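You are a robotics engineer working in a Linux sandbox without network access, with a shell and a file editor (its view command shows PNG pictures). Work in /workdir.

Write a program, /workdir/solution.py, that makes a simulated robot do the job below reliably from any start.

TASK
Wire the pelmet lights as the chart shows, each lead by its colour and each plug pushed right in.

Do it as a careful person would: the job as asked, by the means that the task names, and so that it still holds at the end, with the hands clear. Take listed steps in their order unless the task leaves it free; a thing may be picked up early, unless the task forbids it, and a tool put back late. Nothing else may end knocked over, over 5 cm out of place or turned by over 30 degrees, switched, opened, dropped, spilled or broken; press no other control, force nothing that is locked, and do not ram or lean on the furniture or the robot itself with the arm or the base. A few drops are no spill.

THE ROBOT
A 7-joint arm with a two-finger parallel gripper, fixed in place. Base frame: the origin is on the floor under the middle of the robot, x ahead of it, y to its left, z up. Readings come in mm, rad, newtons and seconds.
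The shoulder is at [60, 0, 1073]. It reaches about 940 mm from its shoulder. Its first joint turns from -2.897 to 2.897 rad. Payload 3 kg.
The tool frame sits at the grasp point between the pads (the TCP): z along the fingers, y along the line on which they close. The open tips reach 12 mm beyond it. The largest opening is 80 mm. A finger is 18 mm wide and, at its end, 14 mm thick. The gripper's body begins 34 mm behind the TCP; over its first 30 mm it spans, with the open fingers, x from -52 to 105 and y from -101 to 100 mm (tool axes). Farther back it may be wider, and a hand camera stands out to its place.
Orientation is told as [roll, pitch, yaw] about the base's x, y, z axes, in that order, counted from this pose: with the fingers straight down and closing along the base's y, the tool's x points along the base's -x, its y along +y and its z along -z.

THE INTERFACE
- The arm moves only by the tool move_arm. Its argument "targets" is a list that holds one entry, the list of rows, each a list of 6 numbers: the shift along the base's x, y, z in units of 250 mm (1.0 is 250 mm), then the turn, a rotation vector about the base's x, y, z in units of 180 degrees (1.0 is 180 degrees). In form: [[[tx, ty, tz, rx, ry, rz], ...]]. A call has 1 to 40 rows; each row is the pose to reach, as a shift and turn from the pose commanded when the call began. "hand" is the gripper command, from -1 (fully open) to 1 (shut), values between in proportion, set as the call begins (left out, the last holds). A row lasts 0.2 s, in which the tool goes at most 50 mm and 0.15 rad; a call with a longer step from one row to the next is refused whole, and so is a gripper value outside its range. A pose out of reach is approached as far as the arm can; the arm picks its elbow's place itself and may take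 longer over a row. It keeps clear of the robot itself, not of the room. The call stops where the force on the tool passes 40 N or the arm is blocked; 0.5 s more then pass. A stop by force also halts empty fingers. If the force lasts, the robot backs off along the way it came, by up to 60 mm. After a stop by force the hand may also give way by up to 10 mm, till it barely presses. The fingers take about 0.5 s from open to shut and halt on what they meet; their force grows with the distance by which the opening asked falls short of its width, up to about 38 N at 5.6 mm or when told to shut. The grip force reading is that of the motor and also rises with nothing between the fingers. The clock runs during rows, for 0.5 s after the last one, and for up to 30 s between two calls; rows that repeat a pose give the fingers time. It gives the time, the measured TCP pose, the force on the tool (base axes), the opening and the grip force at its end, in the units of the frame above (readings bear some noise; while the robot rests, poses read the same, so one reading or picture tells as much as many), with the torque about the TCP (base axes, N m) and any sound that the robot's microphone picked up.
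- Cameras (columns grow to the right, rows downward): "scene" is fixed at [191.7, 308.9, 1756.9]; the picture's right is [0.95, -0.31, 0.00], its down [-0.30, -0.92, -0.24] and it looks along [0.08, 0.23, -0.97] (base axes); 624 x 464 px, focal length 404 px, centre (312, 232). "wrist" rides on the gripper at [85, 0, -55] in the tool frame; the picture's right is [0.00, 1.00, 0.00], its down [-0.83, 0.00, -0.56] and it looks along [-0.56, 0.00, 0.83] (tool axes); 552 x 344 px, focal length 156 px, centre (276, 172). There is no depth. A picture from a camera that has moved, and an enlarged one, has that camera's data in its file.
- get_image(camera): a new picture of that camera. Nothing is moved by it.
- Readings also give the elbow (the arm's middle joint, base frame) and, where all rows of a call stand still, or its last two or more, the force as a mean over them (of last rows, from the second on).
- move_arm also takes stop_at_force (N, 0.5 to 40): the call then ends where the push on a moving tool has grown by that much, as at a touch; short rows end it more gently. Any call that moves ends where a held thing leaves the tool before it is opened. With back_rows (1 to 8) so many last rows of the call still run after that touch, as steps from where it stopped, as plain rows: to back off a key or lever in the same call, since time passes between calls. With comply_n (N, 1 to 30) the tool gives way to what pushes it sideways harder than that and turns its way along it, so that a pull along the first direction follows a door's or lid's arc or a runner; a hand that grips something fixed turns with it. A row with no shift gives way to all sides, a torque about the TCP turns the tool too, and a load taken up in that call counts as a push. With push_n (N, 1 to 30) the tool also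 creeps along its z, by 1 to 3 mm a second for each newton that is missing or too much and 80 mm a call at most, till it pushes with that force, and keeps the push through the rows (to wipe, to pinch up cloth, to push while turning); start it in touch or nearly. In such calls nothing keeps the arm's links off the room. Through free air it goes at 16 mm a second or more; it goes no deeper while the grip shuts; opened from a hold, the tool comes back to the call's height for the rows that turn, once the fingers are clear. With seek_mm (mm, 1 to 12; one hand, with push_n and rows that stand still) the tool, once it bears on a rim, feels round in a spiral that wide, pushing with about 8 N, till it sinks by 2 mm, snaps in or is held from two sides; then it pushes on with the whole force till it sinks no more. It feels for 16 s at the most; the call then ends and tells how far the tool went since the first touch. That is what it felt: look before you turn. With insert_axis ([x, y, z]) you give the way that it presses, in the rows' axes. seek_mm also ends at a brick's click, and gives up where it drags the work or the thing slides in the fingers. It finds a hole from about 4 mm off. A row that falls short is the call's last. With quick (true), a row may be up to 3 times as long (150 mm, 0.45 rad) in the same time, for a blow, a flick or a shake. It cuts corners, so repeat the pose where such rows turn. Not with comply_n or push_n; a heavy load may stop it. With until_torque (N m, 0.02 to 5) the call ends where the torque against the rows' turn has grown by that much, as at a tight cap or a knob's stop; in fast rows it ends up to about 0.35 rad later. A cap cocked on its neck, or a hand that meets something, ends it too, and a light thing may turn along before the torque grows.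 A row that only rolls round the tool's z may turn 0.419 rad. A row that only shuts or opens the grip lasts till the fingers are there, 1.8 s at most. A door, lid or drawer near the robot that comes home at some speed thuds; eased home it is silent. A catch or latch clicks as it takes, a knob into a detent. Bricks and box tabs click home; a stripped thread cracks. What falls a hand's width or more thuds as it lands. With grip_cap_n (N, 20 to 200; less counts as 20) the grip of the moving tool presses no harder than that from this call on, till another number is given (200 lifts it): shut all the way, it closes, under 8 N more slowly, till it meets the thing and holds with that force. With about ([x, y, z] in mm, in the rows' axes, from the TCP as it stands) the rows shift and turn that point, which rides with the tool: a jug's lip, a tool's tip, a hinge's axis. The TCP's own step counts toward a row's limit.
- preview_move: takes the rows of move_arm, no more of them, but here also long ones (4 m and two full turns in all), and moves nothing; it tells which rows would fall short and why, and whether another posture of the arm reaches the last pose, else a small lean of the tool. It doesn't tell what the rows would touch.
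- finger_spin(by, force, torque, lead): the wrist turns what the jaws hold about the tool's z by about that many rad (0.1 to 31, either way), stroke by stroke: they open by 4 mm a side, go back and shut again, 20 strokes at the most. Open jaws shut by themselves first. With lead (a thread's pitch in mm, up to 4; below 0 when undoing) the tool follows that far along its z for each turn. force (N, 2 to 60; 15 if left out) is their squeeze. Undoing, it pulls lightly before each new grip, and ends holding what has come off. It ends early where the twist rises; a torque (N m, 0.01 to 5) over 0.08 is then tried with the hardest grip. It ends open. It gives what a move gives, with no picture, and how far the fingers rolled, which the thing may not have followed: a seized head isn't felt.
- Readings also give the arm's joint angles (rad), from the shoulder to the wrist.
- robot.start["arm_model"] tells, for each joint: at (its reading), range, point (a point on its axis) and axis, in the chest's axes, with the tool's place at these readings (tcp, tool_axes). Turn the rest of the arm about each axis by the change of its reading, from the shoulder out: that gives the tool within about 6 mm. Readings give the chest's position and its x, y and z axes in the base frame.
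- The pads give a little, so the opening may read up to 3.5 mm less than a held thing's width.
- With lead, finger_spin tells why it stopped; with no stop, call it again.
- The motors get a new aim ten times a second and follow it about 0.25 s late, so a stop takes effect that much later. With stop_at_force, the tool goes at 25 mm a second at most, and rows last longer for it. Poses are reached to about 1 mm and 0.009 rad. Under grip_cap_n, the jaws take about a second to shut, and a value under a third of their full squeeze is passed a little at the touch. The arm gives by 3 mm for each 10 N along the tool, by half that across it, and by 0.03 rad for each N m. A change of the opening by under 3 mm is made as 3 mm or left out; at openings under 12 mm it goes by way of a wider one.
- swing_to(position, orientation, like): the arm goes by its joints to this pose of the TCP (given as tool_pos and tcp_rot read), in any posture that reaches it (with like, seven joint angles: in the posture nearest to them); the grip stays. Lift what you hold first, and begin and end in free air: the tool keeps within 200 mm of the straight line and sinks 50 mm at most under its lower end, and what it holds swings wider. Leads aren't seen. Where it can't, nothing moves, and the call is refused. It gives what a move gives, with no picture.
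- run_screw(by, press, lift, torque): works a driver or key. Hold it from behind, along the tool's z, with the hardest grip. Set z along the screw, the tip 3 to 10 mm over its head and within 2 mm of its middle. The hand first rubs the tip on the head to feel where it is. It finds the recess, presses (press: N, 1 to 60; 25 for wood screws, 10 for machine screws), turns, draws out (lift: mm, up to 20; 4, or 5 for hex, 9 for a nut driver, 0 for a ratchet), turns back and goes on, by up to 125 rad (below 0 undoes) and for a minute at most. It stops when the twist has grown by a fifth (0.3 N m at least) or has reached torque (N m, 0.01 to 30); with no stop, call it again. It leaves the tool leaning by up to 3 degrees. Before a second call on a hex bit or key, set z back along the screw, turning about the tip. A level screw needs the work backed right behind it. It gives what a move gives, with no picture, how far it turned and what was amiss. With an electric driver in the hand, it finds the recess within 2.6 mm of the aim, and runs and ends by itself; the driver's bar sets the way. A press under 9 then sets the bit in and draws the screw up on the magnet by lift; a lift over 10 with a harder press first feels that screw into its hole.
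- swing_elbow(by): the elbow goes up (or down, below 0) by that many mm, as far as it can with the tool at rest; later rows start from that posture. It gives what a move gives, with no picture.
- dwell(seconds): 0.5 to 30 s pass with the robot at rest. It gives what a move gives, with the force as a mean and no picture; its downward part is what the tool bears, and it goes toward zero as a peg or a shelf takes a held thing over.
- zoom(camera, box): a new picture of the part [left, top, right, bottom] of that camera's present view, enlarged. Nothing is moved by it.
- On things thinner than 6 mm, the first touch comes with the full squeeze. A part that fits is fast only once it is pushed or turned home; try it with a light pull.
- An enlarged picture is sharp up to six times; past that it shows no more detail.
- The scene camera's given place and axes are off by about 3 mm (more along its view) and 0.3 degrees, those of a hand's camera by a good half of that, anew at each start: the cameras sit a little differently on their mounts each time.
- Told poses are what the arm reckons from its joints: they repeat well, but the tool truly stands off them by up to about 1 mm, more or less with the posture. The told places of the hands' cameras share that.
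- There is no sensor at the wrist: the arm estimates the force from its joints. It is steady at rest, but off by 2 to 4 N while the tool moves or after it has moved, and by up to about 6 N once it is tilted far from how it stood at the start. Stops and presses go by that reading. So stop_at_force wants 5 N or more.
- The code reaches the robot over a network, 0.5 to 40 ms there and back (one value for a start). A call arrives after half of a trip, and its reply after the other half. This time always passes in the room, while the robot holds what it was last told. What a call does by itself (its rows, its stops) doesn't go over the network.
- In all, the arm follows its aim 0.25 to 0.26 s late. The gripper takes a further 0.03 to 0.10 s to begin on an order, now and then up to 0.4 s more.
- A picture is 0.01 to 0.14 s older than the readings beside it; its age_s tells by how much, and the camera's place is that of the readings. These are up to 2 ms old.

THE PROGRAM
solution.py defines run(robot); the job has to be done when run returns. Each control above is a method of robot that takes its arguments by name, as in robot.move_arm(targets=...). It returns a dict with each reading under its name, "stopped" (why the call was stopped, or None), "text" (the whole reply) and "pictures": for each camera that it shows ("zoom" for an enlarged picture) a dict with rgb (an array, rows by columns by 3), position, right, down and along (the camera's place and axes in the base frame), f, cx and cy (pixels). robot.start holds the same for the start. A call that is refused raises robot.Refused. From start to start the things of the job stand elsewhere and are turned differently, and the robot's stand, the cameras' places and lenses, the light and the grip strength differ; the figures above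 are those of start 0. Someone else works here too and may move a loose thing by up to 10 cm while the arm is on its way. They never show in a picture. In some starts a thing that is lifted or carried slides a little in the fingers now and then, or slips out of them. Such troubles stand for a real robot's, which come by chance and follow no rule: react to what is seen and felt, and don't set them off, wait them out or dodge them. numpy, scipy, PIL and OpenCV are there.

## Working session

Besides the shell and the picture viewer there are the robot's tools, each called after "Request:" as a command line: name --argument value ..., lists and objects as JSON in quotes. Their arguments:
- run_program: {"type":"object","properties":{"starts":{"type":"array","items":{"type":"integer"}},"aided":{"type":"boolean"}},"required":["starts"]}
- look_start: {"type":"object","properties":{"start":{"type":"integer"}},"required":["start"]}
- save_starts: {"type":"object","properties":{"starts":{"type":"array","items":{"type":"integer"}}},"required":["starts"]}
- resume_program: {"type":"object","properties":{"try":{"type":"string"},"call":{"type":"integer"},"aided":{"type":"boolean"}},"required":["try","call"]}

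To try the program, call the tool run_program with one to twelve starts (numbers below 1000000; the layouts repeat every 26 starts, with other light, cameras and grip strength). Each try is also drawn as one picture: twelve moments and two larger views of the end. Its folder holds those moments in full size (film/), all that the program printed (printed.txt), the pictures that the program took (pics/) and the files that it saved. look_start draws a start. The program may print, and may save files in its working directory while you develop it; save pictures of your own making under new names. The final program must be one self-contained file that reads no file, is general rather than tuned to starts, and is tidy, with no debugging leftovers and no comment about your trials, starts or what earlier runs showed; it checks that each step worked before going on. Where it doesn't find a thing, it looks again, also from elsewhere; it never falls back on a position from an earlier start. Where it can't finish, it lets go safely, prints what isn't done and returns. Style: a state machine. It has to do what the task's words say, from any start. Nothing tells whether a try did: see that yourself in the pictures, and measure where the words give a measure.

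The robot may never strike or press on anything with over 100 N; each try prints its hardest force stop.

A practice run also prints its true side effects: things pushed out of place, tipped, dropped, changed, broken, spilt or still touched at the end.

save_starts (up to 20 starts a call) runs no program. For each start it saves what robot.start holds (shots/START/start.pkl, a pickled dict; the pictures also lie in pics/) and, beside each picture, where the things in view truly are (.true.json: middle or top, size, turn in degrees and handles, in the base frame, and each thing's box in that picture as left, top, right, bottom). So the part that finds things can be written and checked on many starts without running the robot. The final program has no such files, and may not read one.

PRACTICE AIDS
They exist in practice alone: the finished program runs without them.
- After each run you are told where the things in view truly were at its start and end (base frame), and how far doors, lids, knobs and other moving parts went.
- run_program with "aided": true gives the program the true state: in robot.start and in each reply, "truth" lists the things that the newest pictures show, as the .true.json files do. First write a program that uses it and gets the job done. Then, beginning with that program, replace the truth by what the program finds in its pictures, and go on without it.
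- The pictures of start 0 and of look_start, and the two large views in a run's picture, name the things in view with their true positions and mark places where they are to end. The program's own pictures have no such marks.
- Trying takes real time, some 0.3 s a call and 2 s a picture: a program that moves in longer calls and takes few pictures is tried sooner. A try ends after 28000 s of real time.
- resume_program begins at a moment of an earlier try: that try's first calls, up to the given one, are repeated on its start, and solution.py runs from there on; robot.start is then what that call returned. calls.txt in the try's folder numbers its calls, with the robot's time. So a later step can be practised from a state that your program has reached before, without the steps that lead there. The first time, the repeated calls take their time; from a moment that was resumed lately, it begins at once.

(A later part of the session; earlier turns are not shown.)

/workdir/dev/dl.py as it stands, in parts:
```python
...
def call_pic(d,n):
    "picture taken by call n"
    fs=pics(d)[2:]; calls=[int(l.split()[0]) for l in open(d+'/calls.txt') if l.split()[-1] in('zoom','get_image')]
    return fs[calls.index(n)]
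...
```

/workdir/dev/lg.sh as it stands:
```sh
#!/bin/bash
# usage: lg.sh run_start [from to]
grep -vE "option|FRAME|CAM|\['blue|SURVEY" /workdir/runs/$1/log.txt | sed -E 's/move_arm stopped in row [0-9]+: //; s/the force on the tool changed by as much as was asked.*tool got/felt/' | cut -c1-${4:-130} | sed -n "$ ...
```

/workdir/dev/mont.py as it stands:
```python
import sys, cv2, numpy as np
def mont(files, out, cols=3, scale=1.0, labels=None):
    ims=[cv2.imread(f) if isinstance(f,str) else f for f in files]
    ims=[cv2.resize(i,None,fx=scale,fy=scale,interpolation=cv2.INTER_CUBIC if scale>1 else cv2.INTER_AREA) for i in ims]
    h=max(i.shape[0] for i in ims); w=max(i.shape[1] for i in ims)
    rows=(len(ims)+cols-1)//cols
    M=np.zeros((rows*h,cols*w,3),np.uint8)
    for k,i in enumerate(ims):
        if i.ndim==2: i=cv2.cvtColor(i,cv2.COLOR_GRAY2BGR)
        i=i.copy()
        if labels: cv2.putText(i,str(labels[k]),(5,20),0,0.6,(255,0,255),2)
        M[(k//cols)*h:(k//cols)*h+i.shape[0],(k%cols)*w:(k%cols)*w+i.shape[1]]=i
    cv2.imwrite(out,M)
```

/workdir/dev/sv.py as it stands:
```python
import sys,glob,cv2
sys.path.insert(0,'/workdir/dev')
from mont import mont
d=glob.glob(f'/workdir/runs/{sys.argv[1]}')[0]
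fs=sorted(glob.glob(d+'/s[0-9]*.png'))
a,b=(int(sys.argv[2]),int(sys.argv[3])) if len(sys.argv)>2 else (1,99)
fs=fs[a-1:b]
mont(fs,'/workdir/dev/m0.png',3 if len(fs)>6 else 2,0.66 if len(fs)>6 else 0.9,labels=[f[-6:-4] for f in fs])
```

View /workdir/runs/016_start0/film.png

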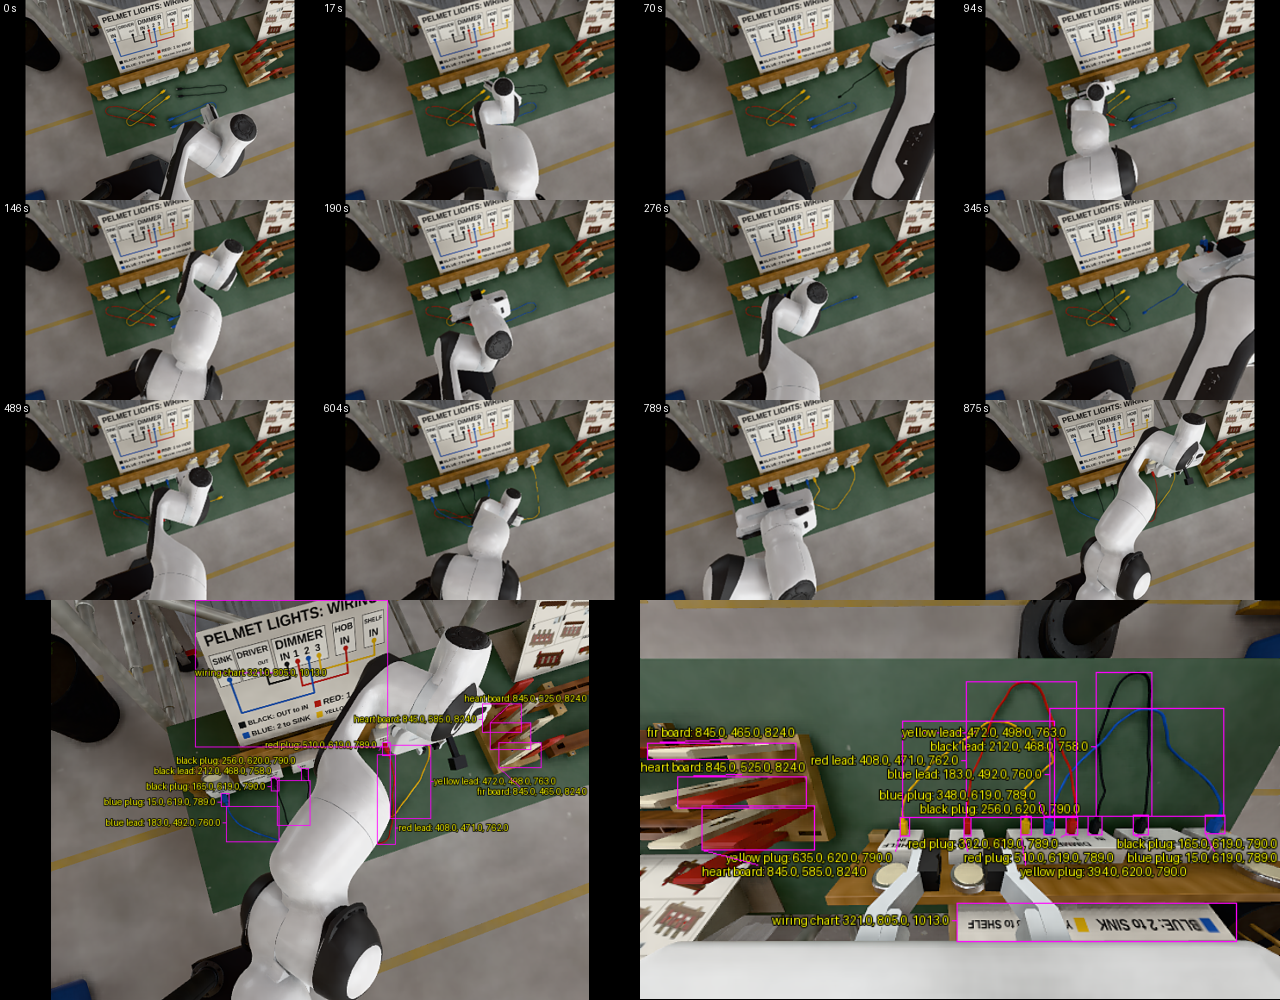

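```bash
cd /workdir; dev/lg.sh 016_start0 1 200 150; tail -1 runs/016_start0/joints.txt
```

```text
[21] spot [340.0, -155.0, 7.0] 0.86
[21] PLAN black (82.3,-113.1,15.3 h169 l25 r0) slack 0.00 twist 0.00 False to 1
[24] hover black(75.7,-112.8,7.0 h168 p-6.2) 0.94 1.16
[26] hover black(73.6,-112.4,5.3 h167 p-2.4) 0.92 0.86
[29] shut 13.10 -0.07
[31] SWING (188.7,-150.0,459.0 h90 l46 r0) [-0.609, 0.251, 1.435, 1.902, 0.51, 0.681, -1.136] [0.7, 0.1, 0.0, 1.9, 0.8, 0.8, -1.3]
[42]    truth [1.2, -0.0, -10.4]
[44]    truth [1.6, 0.4, -9.9]
[44] held below 17.90 above 7.30 z -13.60 pitch 17.46 tip -4.70 hole [0.1, 0.0, 0.2]
[46]    < stopped in row 17: the force on the tool changed by as much as was ask ['heard: snap'] [-1.5, -0.8, 0.4]
[46] pressed 22 True [0.2, 12.9, 0.8]
[54] spot [260.0, -150.0, 7.0] 345.00 hang 90.00 shift False
[54] PLAN black (156.4,-179.2,12.0 h-2 l0 r0) slack 90.00 twist 0.00 False to None
[57] cable off by [-0.0, -0.2, 0.0]
[60] shut 2.30 -1.64
[74] PLAN black (238.9,-171.7,15.3 h-38 l25 r0) slack 0.00 twist 12.00 False to 2
[77] hover black(243.3,-175.4,7.0 h-48 p-8.0) 0.73 0.95
[79] hover black(243.5,-175.6,6.7 h-49 p-5.4) 0.61 1.13
[82] shut 13.10 0.33
[90]    truth [6.6, -0.0, -11.2]
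[92]    truth [7.1, 0.3, -10.9]
[92] held below 6.10 above 7.70 z -7.50 pitch -0.44 tip -7.68 hole [0.1, 0.0, -0.0]
[94] pressed 22 False [0.4, 3.0, -0.8]
[95] pressed 33 False [0.3, 3.8, -0.8]
[98]    truth [6.4, -0.4, -10.9]
[100]    truth [6.1, 0.4, -10.8]
[100] held below 6.60 above 7.60 z -7.80 pitch 0.44 tip -7.62 hole [-0.2, 0.0, 0.1]
[102]    < stopped in row 16: the force on the tool changed by as much as was ask ['heard: snap'] [-0.9, 0.5, -3.7]
[102] pressed 22 True [0.4, 8.0, 1.0]
[111] spot [360.0, -150.0, 7.0] 0.00 hang 561.00 shift False
[111] PLAN blue (19.7,-267.6,12.0 h-175 l0 r0) slack 42.00 twist 0.00 False to None
[114] cable off by [0.0, 0.0, 0.0]
[117] shut 2.90 -1.54
[121] SWING (225.2,-175.0,597.0 h90 l62 r0) [1.696, 0.091, -1.164, 1.644, 1.143, 1.056, -1.407] [0.6, 0.0, 0.0, 1.7, 1.1, 1.0, -1.4]
[139] spot [140.0, -185.0, 7.0] 0.79
[139] PLAN blue (266.7,-172.1,15.3 h-7 l25 r0) slack 0.00 twist 0.00 False to 0
[142] hover blue(263.6,-171.4,15.0 h-9 p-15.0) 0.93 0.62
[144] hover blue(271.5,-172.2,7.8 h-7 p-5.6) 0.91 1.16
[147] shut 13.00 -0.89
[155] SWING (-275.7,-97.2,261.3 h90 l29 r0) [0.365, -0.208, 1.309, 2.517, 0.646, 0.209, -0.45] [1.6, -0.1, 0.0, 2.6, -0.0, 0.2, 0.1]
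[160]    truth [6.1, 0.6, -10.7]
[162]    truth [6.5, 0.3, -9.8]
[162] held below 5.50 above 8.60 z -6.75 pitch 0.22 tip -6.66 hole [0.1, 0.0, 0.2]
[164] pressed 22 False [0.2, 5.0, -0.9]
[165]    < stopped in row 11: the force on the tool changed by as much as was ask ['heard: snap'] [0.4, -2.1, 2.5]
[165] pressed 33 True [0.1, 7.2, -0.9]
[174] PLAN blue (69.3,-216.1,15.3 h-5 l25 r0) slack 0.00 twist 0.00 False to 4
[177] hover blue(74.7,-215.8,7.0 h-2 p-5.5) 0.94 1.42
[179] hover blue(74.5,-215.9,7.2 h-3 p-4.5) 0.91 0.48
[182] shut 13.10 -0.41
[185] SWING (-117.5,-130.0,260.0 h90 l33 r0) [2.597, -0.387, -1.464, 2.557, -0.84, 0.136, 0.281] [1.4, -0.1, -0.0, 2.6, 0.8, 0.2, -0.9]
[190]    truth [6.9, 0.3, -10.2]
[192]    truth [6.0, 0.5, -10.2]
[192] held below 6.40 above 9.20 z -6.90 pitch 3.53 tip -5.42 hole [-0.0, 0.0, 0.2]
[194] pressed 22 False [0.3, 3.5, -0.4]
[195]    < stopped in row 11: the force on the tool changed by as much as was ask ['heard: snap'] [-2.0, -3.0, 0.2]
[195] pressed 33 True [0.6, 8.1, -0.5]
[204] spot [360.0, -190.0, 7.0] 0.00 hang 429.00 shift False
[204] PLAN yellow (-178.7,-110.7,12.0 h40 l0 r0) slack 174.00 twist 20.00 False to None
[206] cable off by [0.7, -1.9, 0.0]
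[209] shut 2.30 -1.44
[213] SWING (201.7,-176.7,465.3 h90 l49 r0) [2.374, -0.567, -1.489, 1.958, 0.075, 0.602, -0.904] [0.6, 0.0, 0.0, 1.9, 0.9, 0.9, -1.4]
[225]    <  ['heard: thud'] [0.4, -1.4, 0.1]
[230] spot [0.0, -230.0, 7.0] 0.61
[230] PLAN yellow (74.5,-160.6,15.3 h4 l25 r0) slack 0.00 twist 0.00 False to 7
[233] hover yellow(79.5,-160.3,7.0 h5 p-5.5) 0.91 1.46
[235] hover yellow(79.7,-160.3,6.8 h5 p-3.7) 0.91 0.66
[238] shut 13.00 0.06
[242] SWING (0.0,-230.0,638.0 h90 l62 r0) [2.087, -1.052, -0.801, 2.262, -0.574, 0.642, -0.124] [1.0, -0.6, -0.1, 2.2, 0.9, 0.8, -1.1]
[251]    truth [5.2, 0.0, -10.0]
[253]    truth [6.3, -0.5, -12.3]
[253] held below 5.60 above 6.70 z -7.75 pitch -3.75 tip -9.32 hole [0.1, 0.0, 0.3]
[255] pressed 22 False [0.4, 3.0, -0.5]
[258]    truth [5.4, 0.4, -12.3]
[260]    truth [5.2, 0.1, -12.4]
[260] held below 17.90 above 6.00 z -14.25 pitch 17.46 tip -6.00 hole [0.0, 0.0, 0.2]
[262]    < stopped in row 16: the force on the tool changed by as much as was ask ['heard: snap'] [2.2, -2.1, -2.1]
[262] pressed 22 True [0.3, 8.9, 2.7]
[271] PLAN yellow (20.9,-259.4,15.3 h-124 l25 r0) slack 0.00 twist 0.00 False to 5
[274] hover yellow(18.0,-264.4,7.0 h-126 p-4.2) 0.94 1.51
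[276] hover yellow(18.6,-263.5,7.8 h-126 p-3.8) 0.91 0.52
[279] shut 13.00 0.24
[287]    truth [5.5, 0.6, -11.4]
[289]    truth [5.8, 0.2, -11.3]
[289] held below 17.90 above 7.10 z -13.70 pitch 17.46 tip -4.90 hole [0.2, 0.0, 0.1]
[291]    < stopped in row 15: the force on the tool changed by as much as was ask ['heard: snap'] [0.9, -2.0, 1.5]
[291] pressed 22 True [0.2, 8.7, 1.4]
[300] spot [360.0, -210.0, 7.0] 0.00 hang 603.00 shift False
[300] PLAN red (-72.1,-212.5,12.6 h-24 l0 r0) slack 0.00 twist 0.00 False to None
[303] hover red(-74.2,-211.6,11.0 h-25 p-14.2) 0.94 1.50
[305] hover red(-72.9,-212.2,8.7 h-25 p-12.0) 0.92 1.66
[308] shut 13.10 -1.55
[310] SWING (-178.2,-151.3,280.0 h90 l31 r0) [2.311, -0.407, -1.042, 2.648, -0.754, 0.246, 0.339] [1.5, -0.2, -0.0, 2.7, 0.4, 0.2, -0.5]
[315] SWING (180.6,-190.4,639.3 h90 l62 r0) [1.785, -0.223, -1.035, 1.738, 0.768, 0.88, -1.189] [0.6, -0.1, -0.0, 1.7, 1.0, 1.0, -1.3]
[333] spot [-300.0, -215.0, 7.0] 0.86
[333] PLAN red (-195.5,-202.6,15.3 h-148 l25 r0) slack 0.00 twist 24.00 False to 6
[336] hover red(-200.4,-204.8,7.0 h-175 p1.5) 0.80 1.52
[338] hover red(-200.5,-204.8,7.0 h-175 p2.1) 0.54 0.00
[341] shut 13.30 -0.62
[355]    truth [7.5, -0.3, -9.8]
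[357]    truth [7.9, -0.1, -10.3]
[357] held below 4.50 above 8.40 z -6.35 pitch -2.42 tip -7.37 hole [0.2, 0.0, 0.4]
[359]    < stopped in row 14: the force on the tool changed by as much as was ask ['heard: snap'] [0.1, -0.7, -0.7]
[359] pressed 22 True [0.1, 5.8, -0.5]
[367] PLAN red (-231.3,-227.8,15.3 h-162 l25 r0) slack 0.00 twist 0.00 False to 3
[370] hover red(-236.7,-229.8,7.0 h-158 p-3.2) 0.94 1.64
[372] hover red(-235.9,-229.3,7.7 h-158 p-3.4) 0.91 0.42
[375] shut 13.00 -0.43
[382]    truth [4.6, -0.3, -10.8]
[384]    truth [4.5, -0.2, -10.4]
[384] held below 6.30 above 7.70 z -7.60 pitch 0.00 tip -7.60 hole [0.0, 0.0, 0.2]
[386] pressed 22 False [0.5, 6.5, -0.7]
[387]    < stopped in row 12: the force on the tool changed by as much as was ask ['heard: snap'] [0.2, -0.5, -0.9]
[387] pressed 33 True [0.1, 8.8, -0.4]
396 zoom real 2244 cpu 33 sim None None
```

```bash
cd /workdir; dev/lg.sh 016_start15 1 250 140; tail -1 runs/016_start15/joints.txt
```

```text
[20] SWING (-200.0,-122.0,290.0 h90 l-15 r0) [-0.19, 0.278, 1.169, 1.977, -0.209, 1.325, 0.291] [0.9, 0.1, 0.0, 2.0, 0.0, 1.3, 0.1]
[22] spot [320.0, -155.0, 7.0] 0.83
[22] PLAN black (68.2,-144.8,15.3 h171 l25 r0) slack 0.00 twist 0.00 False to 1
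[25] hover black(62.1,-144.1,7.0 h168 p-5.2) 0.94 1.34
[27] hover black(60.1,-143.6,5.4 h168 p-2.8) 0.91 0.55
[30] shut 13.10 -0.00
[42]    truth [2.8, 0.1, -10.6]
[44]    truth [2.3, -0.1, -11.2]
[44] held below 6.40 above 7.90 z -7.55 pitch 0.66 tip -7.27 hole [-0.0, 0.0, 0.5]
[46]    < stopped in row 19: the force on the tool changed by as much as was ask ['heard: snap'] [-1.7, 0.8, 0.4]
[46] pressed 22 True [-1.3, 11.9, -1.1]
[54] spot [280.0, -150.0, 7.0] 0.00 hang 114.00 shift False
[54] PLAN black (118.9,-184.5,12.0 h2 l0 r0) slack 114.00 twist 0.00 False to None
[57] cable off by [0.0, -0.7, 0.0]
[60] shut 2.60 -1.59
[74] PLAN black (266.4,-159.7,15.3 h-17 l25 r0) slack 0.00 twist 24.00 False to 2
[77] hover black(269.5,-163.1,7.0 h-42 p-5.0) 0.66 1.75
[79] hover black(270.7,-163.1,6.3 h-40 p-3.0) 0.66 1.14
[82] shut 13.10 0.61
[89]    truth [2.4, -0.2, -11.3]
[91]    truth [2.3, -0.2, -10.6]
[91] held below 6.20 above 7.00 z -7.90 pitch -1.76 tip -8.64 hole [0.1, 0.0, 0.3]
[93] pressed 22 False [-1.3, 7.6, -1.2]
[94]    < stopped in row 12: the force on the tool changed by as much as was ask ['heard: snap'] [-3.3, -0.5, 2.3]
[94] pressed 33 True [-1.6, 11.6, -1.4]
[97] SWING (-135.1,-77.3,200.0 h90 l5 r0) [1.871, 0.408, -1.105, 2.192, 0.55, 0.737, -0.374] [0.8, 0.2, 0.0, 2.2, 0.0, 0.6, -0.0]
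[104] spot [-200.0, -110.0, 7.0] 60.00 hang 42.00 shift True
[104] PLAN yellow (-176.4,-114.8,12.0 h24 l0 r0) slack 42.00 twist 0.00 False to None
[107] cable off by [0.6, -1.4, 0.0]
[110] shut 2.70 -1.49
[121] spot [360.0, -150.0, 7.0] 0.00 hang 561.00 shift False
[121] PLAN yellow (-217.3,-147.2,12.0 h62 l0 r0) slack 42.00 twist 0.00 False to None
[124] cable off by [0.7, -0.4, 0.0]
[127] shut 2.60 -1.69
[132] SWING (152.8,-150.0,597.3 h90 l62 r0) [1.45, -0.801, -0.998, 2.171, -0.435, 0.436, -0.244] [0.2, -0.4, -0.1, 2.1, 1.0, 0.6, -1.2]
[150] spot [380.0, -230.0, 7.0] 0.67
[150] PLAN blue (36.1,-256.2,15.3 h-180 l25 r0) slack 0.00 twist 0.00 False to 4
[153] hover blue(39.6,-255.6,15.0 h-177 p-14.0) 0.93 0.64
[155] hover blue(31.3,-255.6,7.7 h180 p-5.4) 0.91 1.12
[158] shut 12.90 0.47
[171]    truth [5.5, -0.2, -12.2]
[173]    truth [5.2, 0.3, -11.9]
[173] held below 5.70 above 6.80 z -7.75 pitch -3.31 tip -9.13 hole [0.2, 0.0, 0.5]
[175] pressed 22 False [-1.3, 3.9, -1.2]
[176] pressed 33 False [-1.2, 5.5, -1.0]
[179]    truth [4.9, -0.0, -12.3]
[181]    truth [5.1, 0.7, -12.6]
[181] held below 5.20 above 5.70 z -8.05 pitch -6.85 tip -10.91 hole [0.4, 0.0, 0.3]
[183] pressed 22 False [1.4, -0.1, 3.1]
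[186]    truth [5.1, 0.6, -12.4]
[188]    truth [4.9, 0.6, -12.1]
[188] held below 5.30 above 6.20 z -7.85 pitch -5.52 tip -10.16 hole [0.4, 0.0, 0.4]
[190] pressed 22 False [-1.3, 3.2, -1.9]
[191] pressed 33 False [-1.2, 4.4, -1.7]
[194]    truth [4.9, 0.6, -12.0]
[196]    truth [5.3, -0.2, -12.6]
[196] held below 6.20 above 5.90 z -8.45 pitch -4.19 tip -10.20 hole [0.4, 0.0, 0.3]
[198] pressed 22 False [0.4, 0.2, 3.6]
[199] TROUBLE the blue plug does not snap in
[211] spot [-340.0, -155.0, 7.0] 0.65
[211] PLAN blue (364.9,-268.4,15.3 h-18 l25 r0) slack 0.00 twist 0.00 False to 4
[214] hover blue(361.9,-267.9,15.0 h-21 p-14.2) 0.93 0.75
[216] hover blue(369.4,-270.8,7.5 h-19 p-5.6) 0.91 1.15
[219] shut 12.90 0.75
[224] SWING (-164.6,-170.0,638.0 h90 l62 r0) [0.017, -0.897, 0.597, 2.325, 0.99, 0.63, -0.613] [0.8, -0.7, 0.0, 2.4, -0.1, 0.4, 0.2]
[234]    truth [3.5, 0.0, -11.9]
[236]    truth [3.9, 0.2, -12.2]
[236] held below 8.20 above 7.30 z -8.75 pitch 3.31 tip -7.37 hole [0.2, 0.0, 0.3]
[238]    < stopped in row 17: the force on the tool changed by as much as was ask ['heard: snap'] [-2.7, 1.0, -1.1]
[238] pressed 22 True [-1.3, 11.2, -0.5]
[247] spot [-380.0, -230.0, 7.0] 195.00 hang 66.00 shift False
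[247] PLAN blue (-196.3,-111.0,12.0 h97 l0 r0) slack 66.00 twist 0.00 True to None
[249] cable off by [-2.5, -0.3, 0.0]
[252] shut 0.00 -1.49
[252] TROUBLE the fingers shut to 0 mm, which is not what they were to hold
[262] spot [340.0, -230.0, 7.0] 0.00 hang 90.00 shift False
[262] PLAN blue (-194.2,-86.4,12.0 h87 l0 r0) slack 90.00 twist 0.00 True to None
[265] cable off by [-2.2, 0.1, 0.0]
[267]    < stopped in row 9: the force on the tool passed its limit at 40 N (the  [] [-0.8, 0.7, 0.6]
[268] shut 0.00 -1.59
[268] TROUBLE the fingers shut to 0 mm, which is not what they were to hold
[278] spot [360.0, -210.0, 7.0] 30.00 hang 114.00 shift False
[278] PLAN blue (-192.8,-63.7,14.7 h72 l25 r0) slack 114.00 twist 0.00 True to None
[281] TROUBLE the blue lead is not where it was seen
[291] spot [-380.0, -230.0, 7.0] 195.00 hang 66.00 shift False
[291] PLAN blue (-199.5,-111.7,12.0 h76 l0 r0) slack 66.00 twist -20.00 True to None
[294] cable off by [7.7, 0.8, 0.0]
[297] shut 0.00 -1.59
[297] TROUBLE the fingers shut to 0 mm, which is not what they were to hold
[307] spot [340.0, -230.0, 7.0] 0.00 hang 90.00 shift False
[307] PLAN blue (-197.9,-87.6,14.7 h77 l25 r0) slack 90.00 twist 0.00 True to None
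[310] cable off by [9.0, -2.1, 0.0]
[313] shut 0.00 -1.67
[313] TROUBLE the fingers shut to 0 mm, which is not what they were to hold
[323] spot [-380.0, -230.0, 7.0] 195.00 hang 66.00 shift False
[323] PLAN blue (-200.0,-111.8,12.0 h99 l0 r0) slack 66.00 twist 0.00 True to None
[326] cable off by [0.5, 0.1, 0.0]
[329] shut 0.00 -1.59
[329] TROUBLE the fingers shut to 0 mm, which is not what they were to hold
[339] spot [360.0, -210.0, 7.0] 30.00 hang 114.00 shift False
[339] PLAN blue (-189.0,-63.8,14.7 h91 l25 r0) slack 114.00 twist 20.00 True to None
[342] TROUBLE the blue lead is not where it was seen
[352] spot [-380.0, -230.0, 7.0] 195.00 hang 0.00 shift False
[352] PLAN blue (-181.7,-169.4,15.3 h-64 l25 r0) slack 0.00 twist 0.00 False to None
[356] hover blue(-179.8,-178.7,7.0 h-67 p-14.5) 0.92 0.55
[358] hover blue(-181.1,-175.7,10.5 h-67 p-18.9) 0.87 0.13
[361] shut 13.10 0.23
[376] PLAN blue (-374.8,-227.4,15.3 h-179 l25 r0) slack 0.00 twist 0.00 False to 0
[379] hover blue(-372.6,-226.9,15.0 h179 p-15.7) 0.93 0.61
[381] hover blue(-380.0,-227.0,8.3 h-180 p-7.3) 0.91 1.12
[384] shut 12.90 -0.27
[391]    truth [7.4, 0.4, -10.4]
[393]    truth [6.3, 0.7, -11.0]
[393] held below 4.20 above 7.60 z -6.60 pitch -4.85 tip -8.63 hole [0.4, 0.0, -0.6]
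[395] pressed 22 False [-1.5, 1.6, -1.5]
[398]    truth [6.3, 0.4, -10.1]
[400]    truth [6.8, 0.6, -10.9]
[400] held below 3.70 above 7.40 z -6.45 pitch -6.40 tip -9.13 hole [0.0, 0.0, -0.3]
[402] pressed 22 False [0.4, -1.5, 3.2]
[405]    truth [6.2, 0.1, -10.4]
[407]    truth [6.1, -0.1, -10.2]
[407] held below 4.00 above 7.70 z -6.45 pitch -5.08 tip -8.57 hole [0.2, 0.0, -0.2]
[409] pressed 22 False [-1.3, 1.5, -1.8]
[412]    truth [6.6, -0.0, -10.6]
[414]    truth [5.6, 0.4, -10.3]
[414] held below 5.30 above 7.70 z -7.10 pitch -2.20 tip -8.02 hole [0.3, 0.0, -0.2]
[416] pressed 22 False [1.3, -1.4, 4.5]
[417] TROUBLE the blue plug does not snap in
[429] PLAN blue (-318.9,-123.7,15.3 h98 l25 r0) slack 0.00 twist 0.00 False to 0
[432] hover blue(-319.6,-122.3,11.0 h97 p-9.8) 0.93 1.13
[434] hover blue(-319.9,-118.8,7.5 h97 p-4.7) 0.91 0.88
[437] shut 12.90 0.42
[444]    truth [5.2, -0.1, -11.9]
[446]    truth [5.2, 0.0, -11.6]
[446] held below 5.00 above 7.20 z -7.20 pitch -3.97 tip -8.86 hole [0.3, 0.0, 0.1]
[448] pressed 22 False [-1.3, 4.0, -1.1]
[449] pressed 33 False [-1.6, 7.1, -0.3]
[452]    truth [3.9, 1.0, -11.5]
[454]    truth [4.4, -0.1, -11.9]
[454] held below 6.30 above 6.10 z -8.40 pitch -3.53 tip -9.88 hole [0.2, 0.0, -0.1]
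[456] pressed 22 False [1.5, 0.4, 3.4]
[459]    truth [3.8, 0.2, -11.5]
[461]    truth [4.4, 0.4, -11.9]
[461] held below 5.10 above 5.90 z -7.90 pitch -6.63 tip -10.67 hole [0.2, 0.0, 0.0]
[463] pressed 22 False [-1.3, 3.9, -1.8]
[464] pressed 33 False [-1.6, 5.3, -1.9]
[467]    truth [3.8, -0.3, -12.1]
[469]    truth [3.7, 0.2, -11.3]
[469] held below 6.20 above 6.30 z -8.25 pitch -3.31 tip -9.63 hole [0.1, 0.0, 0.2]
[471] pressed 22 False [2.3, 0.7, 3.5]
[472] TROUBLE the blue plug does not snap in
472 move_arm real 2073 cpu 50 sim 907.2 [0.403, 0.719, 0.607, 2.03, -1.703, 0.389, 1.616]
```

```bash
cd /workdir; python3 dev/sv.py 016_start15
```

```text
(no output)
```

View /workdir/dev/m0.png

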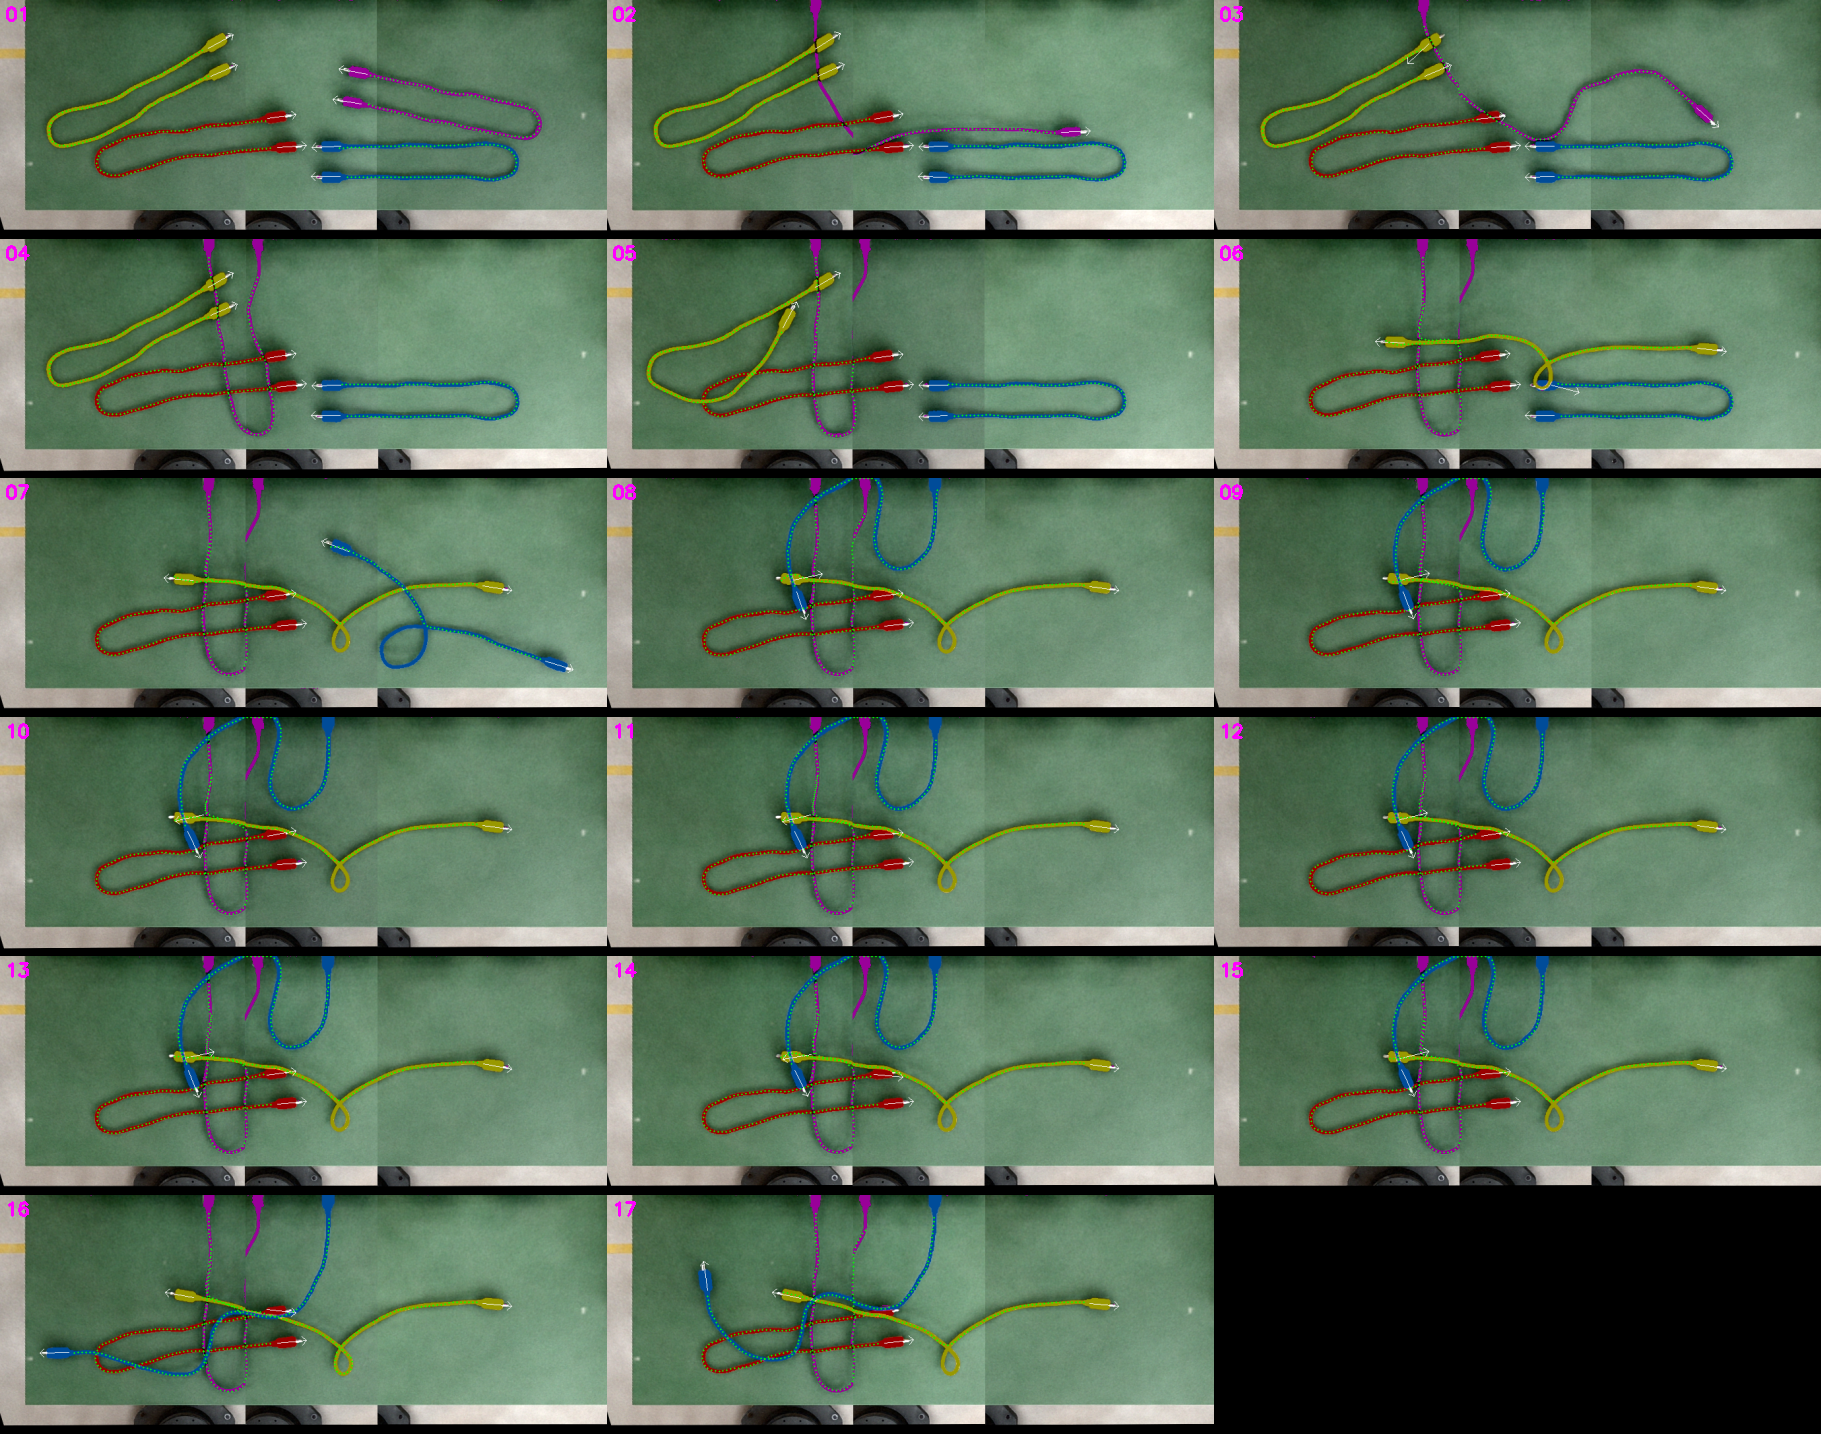

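```bash
cd /workdir; cat dev/held.py; cat dev/mont.py; ls runs/016_start15/pics | head -20; ls runs/016_start15/pics | wc -l; grep -n "CAM\|FRAME" runs/016_start*/log.txt | cut -c1-260; sed -n 168,200p runs/016_start15/calls.txt | cut -c1-200
```

```text
exec(open('/workdir/dev/dl.py').read())
fs=[];lb=[]
for d in sys.argv[3:]:
  for d in sorted(glob.glob('/workdir/runs/'+d)):
    for l in open(d+'/log.txt'):
        m=re.match(r'\[(\d+)\] '+sys.argv[1]+r' ('+sys.argv[2]+r')\((.*)\)',l)
        if m:
            try: fs.append(call_pic(d,int(m.group(1)))); lb.append(d[-2:]+' '+m.group(3))
            except Exception as e: print(e)
mont(fs[:15],'/workdir/dev/m0.png',5,0.6,labels=lb)
import sys, cv2, numpy as np
def mont(files, out, cols=3, scale=1.0, labels=None):
    ims=[cv2.imread(f) if isinstance(f,str) else f for f in files]
    ims=[cv2.resize(i,None,fx=scale,fy=scale,interpolation=cv2.INTER_CUBIC if scale>1 else cv2.INTER_AREA) for i in ims]
    h=max(i.shape[0] for i in ims); w=max(i.shape[1] for i in ims)
    rows=(len(ims)+cols-1)//cols
    M=np.zeros((rows*h,cols*w,3),np.uint8)
    for k,i in enumerate(ims):
        if i.ndim==2: i=cv2.cvtColor(i,cv2.COLOR_GRAY2BGR)
        i=i.copy()
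        if labels: cv2.putText(i,str(labels[k]),(5,20),0,0.6,(255,0,255),2)
        M[(k//cols)*h:(k//cols)*h+i.shape[0],(k%cols)*w:(k%cols)*w+i.shape[1]]=i
    cv2.imwrite(out,M)
000_scene.json
000_scene.png
000_wrist.json
000_wrist.png
001_scene.json
001_scene.png
002_zoom.json
002_zoom.png
005_wrist.json
005_wrist.png
008_wrist.json
008_wrist.png
010_wrist.json
010_wrist.png
012_wrist.json
012_wrist.png
015_wrist.json
015_wrist.png
017_wrist.json
017_wrist.png
230
runs/016_start0/log.txt:1:[15] FRAME [324.95324892732293, 634.6992070337517, 742.1393294698462, -0.0008097169365170517]
runs/016_start0/log.txt:2:[15] CAM [-0.8954509231487915, 1.6530226129878225, -2.0096880029829043, -0.0005740614294093335, 9.537819053560493e-05, -0.0005433287991950567]
runs/016_start13/log.txt:1:[15] FRAME [325.13013426257135, 633.7423657036733, 741.4732042353515, -0.0024423768487301114]
runs/016_start13/log.txt:2:[15] CAM [-1.322596527696613, 0.4533489025543274, 1.162470225121886, 0.0021544982069743486, -0.0018583578592601944, -0.0016144898823815127]
runs/016_start15/log.txt:1:[15] FRAME [608.5943580958291, 358.92955341840735, 742.4945570288888, -0.7862183678889182]
runs/016_start15/log.txt:2:[15] CAM [-0.5224024391402464, -0.3869157943213759, -1.619143513509576, 0.00014557349358745357, 0.00028216030071439625, 0.0020871317141423103]
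runs/016_start18/log.txt:1:[16] FRAME [326.0573503825178, 632.6116341535186, 741.4647981822859, -0.0008965840707087744]
runs/016_start18/log.txt:2:[16] CAM [-0.05424791259115962, -0.05742160452901331, 1.1585441093991509, -0.00202750062372254, -0.0008461894354746697, -0.00037250139791976774]
168 375.1 s move_arm
169 377.0 s move_arm
170 377.8 s move_arm
171 377.8 s zoom
172 379.2 s move_arm
173 379.2 s zoom
174 380.4 s move_arm
175 383.6 s move_arm
176 386.1 s move_arm
177 387.6 s move_arm
178 388.7 s move_arm
179 388.8 s zoom
180 390.1 s move_arm
181 390.2 s zoom
182 391.4 s move_arm
183 393.9 s move_arm
184 395.4 s move_arm
185 396.5 s move_arm
186 396.6 s zoom
187 397.9 s move_arm
188 398.0 s zoom
189 399.2 s move_arm
190 402.1 s move_arm
191 404.3 s move_arm
192 405.9 s move_arm
193 407.0 s move_arm
194 407.0 s zoom
195 408.4 s move_arm
196 408.4 s zoom
197 409.8 s move_arm
198 412.5 s move_arm
199 414.0 s move_arm
200 420.1 s move_arm
```

```bash
cd /workdir; for s in 13 18; do echo == $s; dev/lg.sh 016_start$s 1 250 110 | grep -E "truth|held|pressed|TROUBLE|stopped in row . |thud|pop|hover|shut" | grep -v "heard: snap" | awk '/hover/{h++; if(h%2==1) next} /truth/{t++; if(t%2==1) next} {print}'; done
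```

```text
== 13
[27] hover yellow(-58.8,-104.7,6.3 h7 p-1.2) 0.88 1.25
[30] shut 13.30 0.52
[45]    truth [4.4, 0.1, -10.3]
[45] held below 6.30 above 6.30 z -8.30 pitch -3.09 tip -9.59 hole [0.1, 0.0, 0.2]
[47] pressed 22 True [0.4, 11.3, -0.7]
[61] hover yellow(4.3,-212.9,8.9 h-178 p-6.2) 0.91 1.12
[64] shut 13.00 0.83
[73]    truth [5.6, 0.7, -12.7]
[73] held below 17.90 above 5.10 z -14.70 pitch 17.46 tip -6.90 hole [0.2, 0.0, 0.1]
[75] pressed 22 True [0.7, 10.1, 1.9]
[90] shut 2.50 -1.05
[115] hover blue(111.0,-210.7,8.3 h148 p-6.2) 0.79 0.75
[118] shut 15.10 -0.86
[118] TROUBLE the fingers shut to 15 mm, which is not what they were to hold
[133] hover black(-177.2,-231.1,6.4 h-119 p-1.4) 0.69 0.00
[136] shut 13.30 0.63
[152]    truth [2.6, 1.0, -9.8]
[152] held below 6.00 above 7.10 z -7.75 pitch -1.98 tip -8.58 hole [-0.2, 0.0, -0.0]
[154] pressed 22 True [0.7, 11.5, -0.4]
[165] TROUBLE the black plug is not where it was seen
[178] hover black(229.1,-186.1,7.0 h1 p-13.8) 0.89 0.25
[183] shut 13.30 -0.10
[192]    truth [-1.0, 0.9, -6.7]
[192] held below 5.10 above 9.40 z -6.15 pitch 1.10 tip -5.69 hole [-0.0, 0.0, 0.3]
[194] pressed 22 True [0.7, 15.7, -0.7]
[206] hover red(-63.3,-267.3,15.0 h-13 p-15.0) 0.91 2.03
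[211] shut 13.30 0.39
[236] hover red(-249.8,-173.3,7.0 h-178 p-5.5) 0.94 1.50
[241] shut 13.00 0.06
[256]    truth [4.4, 1.3, -10.7]
[256] held below 7.90 above 6.10 z -9.20 pitch 0.00 tip -9.20 hole [-0.2, 0.0, -0.0]
[258] pressed 22 False [1.1, 7.9, -0.8]
[259] pressed 33 True [1.1, 11.0, -0.5]
[270] hover red(-148.6,-220.1,7.0 h-121 p-15.5) 0.91 0.68
[275] shut 13.30 -0.69
[293] hover red(-268.2,-152.7,7.0 h165 p-5.0) 0.91 1.53
[298] shut 13.30 -0.48
[308]    truth [1.9, 1.2, -10.0]
[308] held below 7.10 above 6.30 z -8.70 pitch -1.32 tip -9.25 hole [-0.0, 0.0, -0.0]
[310] pressed 22 True [0.8, 12.9, -1.4]
[325] shut 2.50 -0.97
[349] hover blue(-239.6,-178.0,7.0 h180 p-5.0) 0.94 1.56
[354] shut 13.30 0.20
[369]    truth [3.5, 0.1, -9.5]
[369] held below 6.40 above 7.20 z -7.90 pitch -0.88 tip -8.27 hole [-0.3, 0.0, 0.1]
[371] pressed 22 True [0.6, 11.0, -0.3]
[383] TROUBLE the blue lead is not where it was seen
[397] hover blue(40.4,-198.3,7.0 h63 p-14.5) 0.93 1.17
[402] shut 13.30 0.53
[412]    truth [2.6, 1.1, -8.8]
[412] held below 5.70 above 5.90 z -8.20 pitch -5.30 tip -10.42 hole [0.2, 0.0, -0.0]
[414] pressed 22 True [0.6, 12.5, -0.3]
== 18
[27] hover black(127.5,-103.0,4.8 h-154 p2.6) 0.83 2.54
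[30] shut 13.30 0.01
[47] hover blue(59.3,-252.8,7.5 h-167 p-4.1) 0.91 0.46
[50] shut 12.90 0.40
[65]    truth [5.7, 0.1, -10.1]
[65] held below 6.90 above 6.80 z -8.35 pitch -0.66 tip -8.63 hole [0.1, 0.0, 0.1]
[67] pressed 22 True [-0.8, 9.4, -1.0]
[81] hover blue(85.8,-224.7,6.0 h-10 p-2.2) 0.88 1.09
[84] shut 13.30 0.59
[94]    truth [3.6, 0.1, -9.3]
[94] held below 7.10 above 7.00 z -8.35 pitch 0.22 tip -8.26 hole [-0.1, 0.0, -0.0]
[96] pressed 22 True [-0.7, 12.9, -0.5]
[110] hover black(100.6,-130.2,5.8 h-171 p-2.5) 0.91 0.62
[113] shut 13.30 0.61
[127]    truth [3.6, 0.5, -9.9]
[127] held below 7.00 above 6.40 z -8.60 pitch -1.32 tip -9.15 hole [0.1, 0.0, -0.1]
[129] pressed 22 True [-0.7, 12.4, -0.6]
[142] hover black(226.4,-184.9,4.9 h-4 p-3.3) 0.88 0.80
[145] shut 12.90 1.56
[155]    truth [0.5, 0.5, -10.5]
[155] held below 9.40 above 5.40 z -10.30 pitch 1.76 tip -9.56 hole [-0.1, 0.0, 0.2]
[157] pressed 22 True [-0.4, 14.0, -0.9]
[172] shut 2.70 -0.86
[197] TROUBLE the yellow plug is not where it was seen
[210] hover red(-72.5,-251.0,7.0 h-11 p-13.2) 0.94 2.62
[215] shut 12.90 0.05
[239] TROUBLE the yellow lead is not where it was seen
[252] hover red(154.0,-187.2,11.0 h40 p-8.2) 0.94 1.25
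[257] shut 13.10 0.30
[272]    truth [7.1, 0.4, -7.9]
[272] held below 6.10 above 17.90 z -2.40 pitch 17.46 tip 3.00 hole [0.1, 0.0, 0.2]
[274] pressed 22 False [1.3, 1.2, -1.1]
[279]    truth [6.8, 0.0, -8.7]
[279] held below 6.00 above 16.60 z -3.00 pitch 17.46 tip 3.00 hole [0.1, 0.0, -0.4]
[281] pressed 22 False [-0.9, 2.7, 4.4]
[286]    truth [7.0, -0.0, -7.9]
[286] held below 5.80 above 10.90 z -5.75 pitch 5.96 tip -3.26 hole [-0.1, 0.0, 0.1]
[288] pressed 22 False [-0.7, 2.8, -2.2]
[293]    truth [6.4, 0.0, -7.6]
[293] held below 6.20 above 11.20 z -5.80 pitch 7.51 tip -2.66 hole [-0.1, 0.0, 0.4]
[295] pressed 22 False [0.8, 0.6, 3.5]
[296] TROUBLE the red plug does not snap in
[311] hover red(192.6,-108.1,7.0 h66 p-15.0) 0.91 0.74
[316] shut 13.30 0.50
[331]    truth [4.8, 0.7, -10.2]
[331] held below 6.90 above 6.70 z -8.40 pitch -0.88 tip -8.77 hole [-0.2, 0.0, 0.0]
[333] pressed 22 True [-0.4, 11.6, -0.4]
[344] hover red(-271.2,-208.6,11.0 h-179 p-10.0) 0.91 1.12
[349] shut 14.50 0.18
[359]    truth [1.9, 1.4, -8.6]
[359] held below 6.10 above 7.70 z -7.50 pitch -0.44 tip -7.68 hole [-0.0, 0.0, 0.2]
[361] pressed 22 True [0.1, 9.8, -2.3]
[376] shut 2.40 -0.66
[400] hover yellow(158.8,-121.1,15.0 h43 p-13.0) 0.93 0.68
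[405] shut 12.90 0.02
[420]    truth [7.8, 0.6, -12.0]
[420] held below 8.40 above 6.20 z -9.40 pitch 1.32 tip -8.85 hole [-0.1, 0.0, 0.4]
[422] pressed 22 True [-0.5, 8.7, -0.2]
[434] hover yellow(3.1,-214.8,11.0 h-103 p-12.2) 0.93 1.23
[439] shut 13.30 0.35
[449]    truth [-0.2, 0.4, -8.5]
[449] held below 7.10 above 6.80 z -8.45 pitch -0.22 tip -8.54 hole [0.1, 0.0, 0.0]
[451] pressed 22 False [-0.6, 12.6, -1.2]
[452] pressed 33 True [-0.6, 15.7, -1.2]
```

```bash
cd /workdir; cat dev/dl.py; cat > dev/pp.py <<'EOF'
exec(open('/workdir/dev/dl.py').read())
fs=[];lb=[]
sc=float(sys.argv[1]); cols=int(sys.argv[2])
for a in sys.argv[3:]:
    d,cs=a.split(':')
    for c in cs.split(','):
        fs.append(call_pic('/workdir/runs/'+d,int(c))); lb.append(d[-2:]+' '+c)
mont(fs,'/workdir/dev/m0.png',cols,sc,labels=lb)
EOF
python3 dev/pp.py 0.85 4 016_start15:171,173,179,181,234,236,391,393,444,446 016_start18:270,272 016_start0:42,44,287,289
```

```text
import sys,json,glob,pickle,time,re,os
sys.path.insert(0,'/workdir/dev')
from mont import mont
exec(''.join(open(f).read() for f in sorted(glob.glob('/workdir/src/p[0-9]*.py'))))
def pic(f):
    j=json.load(open(f.replace('.png','.json')))
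    c={k:(np.array(v) if isinstance(v,list) else v) for k,v in j.items()}
    c['rgb']=cv2.imread(f)[:,:,::-1].copy()
    return c
def frame_of(d):
    m=re.search(r'FRAME (\[.*\])',open(d+('/log.txt' if os.path.exists(d+'/log.txt') else '/printed.txt')).read()); v=json.loads(m.group(1)); return Frame(v[:3],v[3])
def pics(d): return sorted(glob.glob(d+'/pics/*.png'))
class Fake:
    def __init__(s,i): s.start=pickle.load(open(f'/workdir/shots/{i}/start.pkl','rb'))
def fake_arm(i):
    a=Arm(Fake(i)); b=json.load(open('/workdir/dev/trueboards.json'))[str(i)]; a.frame=Frame([b[0],b[1],740],rad(b[2])); return a
def cam_of(d):
    m=re.search(r'CAM (\[.*\])',open(d+('/log.txt' if os.path.exists(d+'/log.txt') else '/printed.txt')).read()); return np.array(json.loads(m.group(1)))
PAINT={'black':(255,0,255),'red':(0,0,255),'blue':(255,128,0),'yellow':(0,255,255),'metal':(255,255,255)}
def paint(masks,base):
    o=(base[:,:,::-1]*0.7).astype(np.uint8).copy()
    for k,c in PAINT.items():
        if k in masks: o[masks[k]>0.5]=c
    return o
def draw_survey(S,traces=True):
    base=np.zeros(MAP.shape,np.uint8)
    nearest=np.argmin([np.abs(MAP[...,0]-v.at[0]) for v in S.views],0)
    for n,v in enumerate(S.views): base[nearest==n]=np.clip(v.sample(v.rgb,MAP)*1.5,0,255)[nearest==n]
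    o=base[:,:,::-1].copy()
    for k,c in PAINT.items():
        if k in S.maps: o[S.maps[k]]=(np.array(c)*0.6)
    P=lambda p:tuple(int(round(t)) for t in (p[:2]-MAP_CORNER[:2]))
    for c in COLOURS:
        for k,p in enumerate(S.plugs[c]):
            cv2.arrowedLine(o,P(p.point(-14)),P(p.point(30)),(255,255,255),1,tipLength=0.2)
        ends=S.plugs[c]+[p for p in S.plugs_in.values() if p.colour==c]
        if traces and ends:
            t=S.trace(ends[0])
            for q in t: cv2.circle(o,P(q),1,(0,255,0),-1)
    return o[::-1].copy()

def log(*a): pass
def call_pic(d,n):
    "picture taken by call n"
    fs=pics(d)[2:]; calls=[int(l.split()[0]) for l in open(d+'/calls.txt') if l.split()[-1] in('zoom','get_image')]
    return fs[calls.index(n)]
def draw_plug(im,view,plug,col=(0,255,0)):
    R=Rotation.from_euler('ZY',[plug.heading,-plug.pitch]).as_matrix()
    P=grid([-12,12],[-5,5],[-5,5]); sph=unit(np.random.RandomState(0).randn(60,3))*2
    px=view.project(plug.at+(P[:,None]+sph).reshape(-1,3)@R.T)
    cv2.polylines(im,[cv2.convexHull(np.round(px).astype(np.int32))],True,col,1)
```

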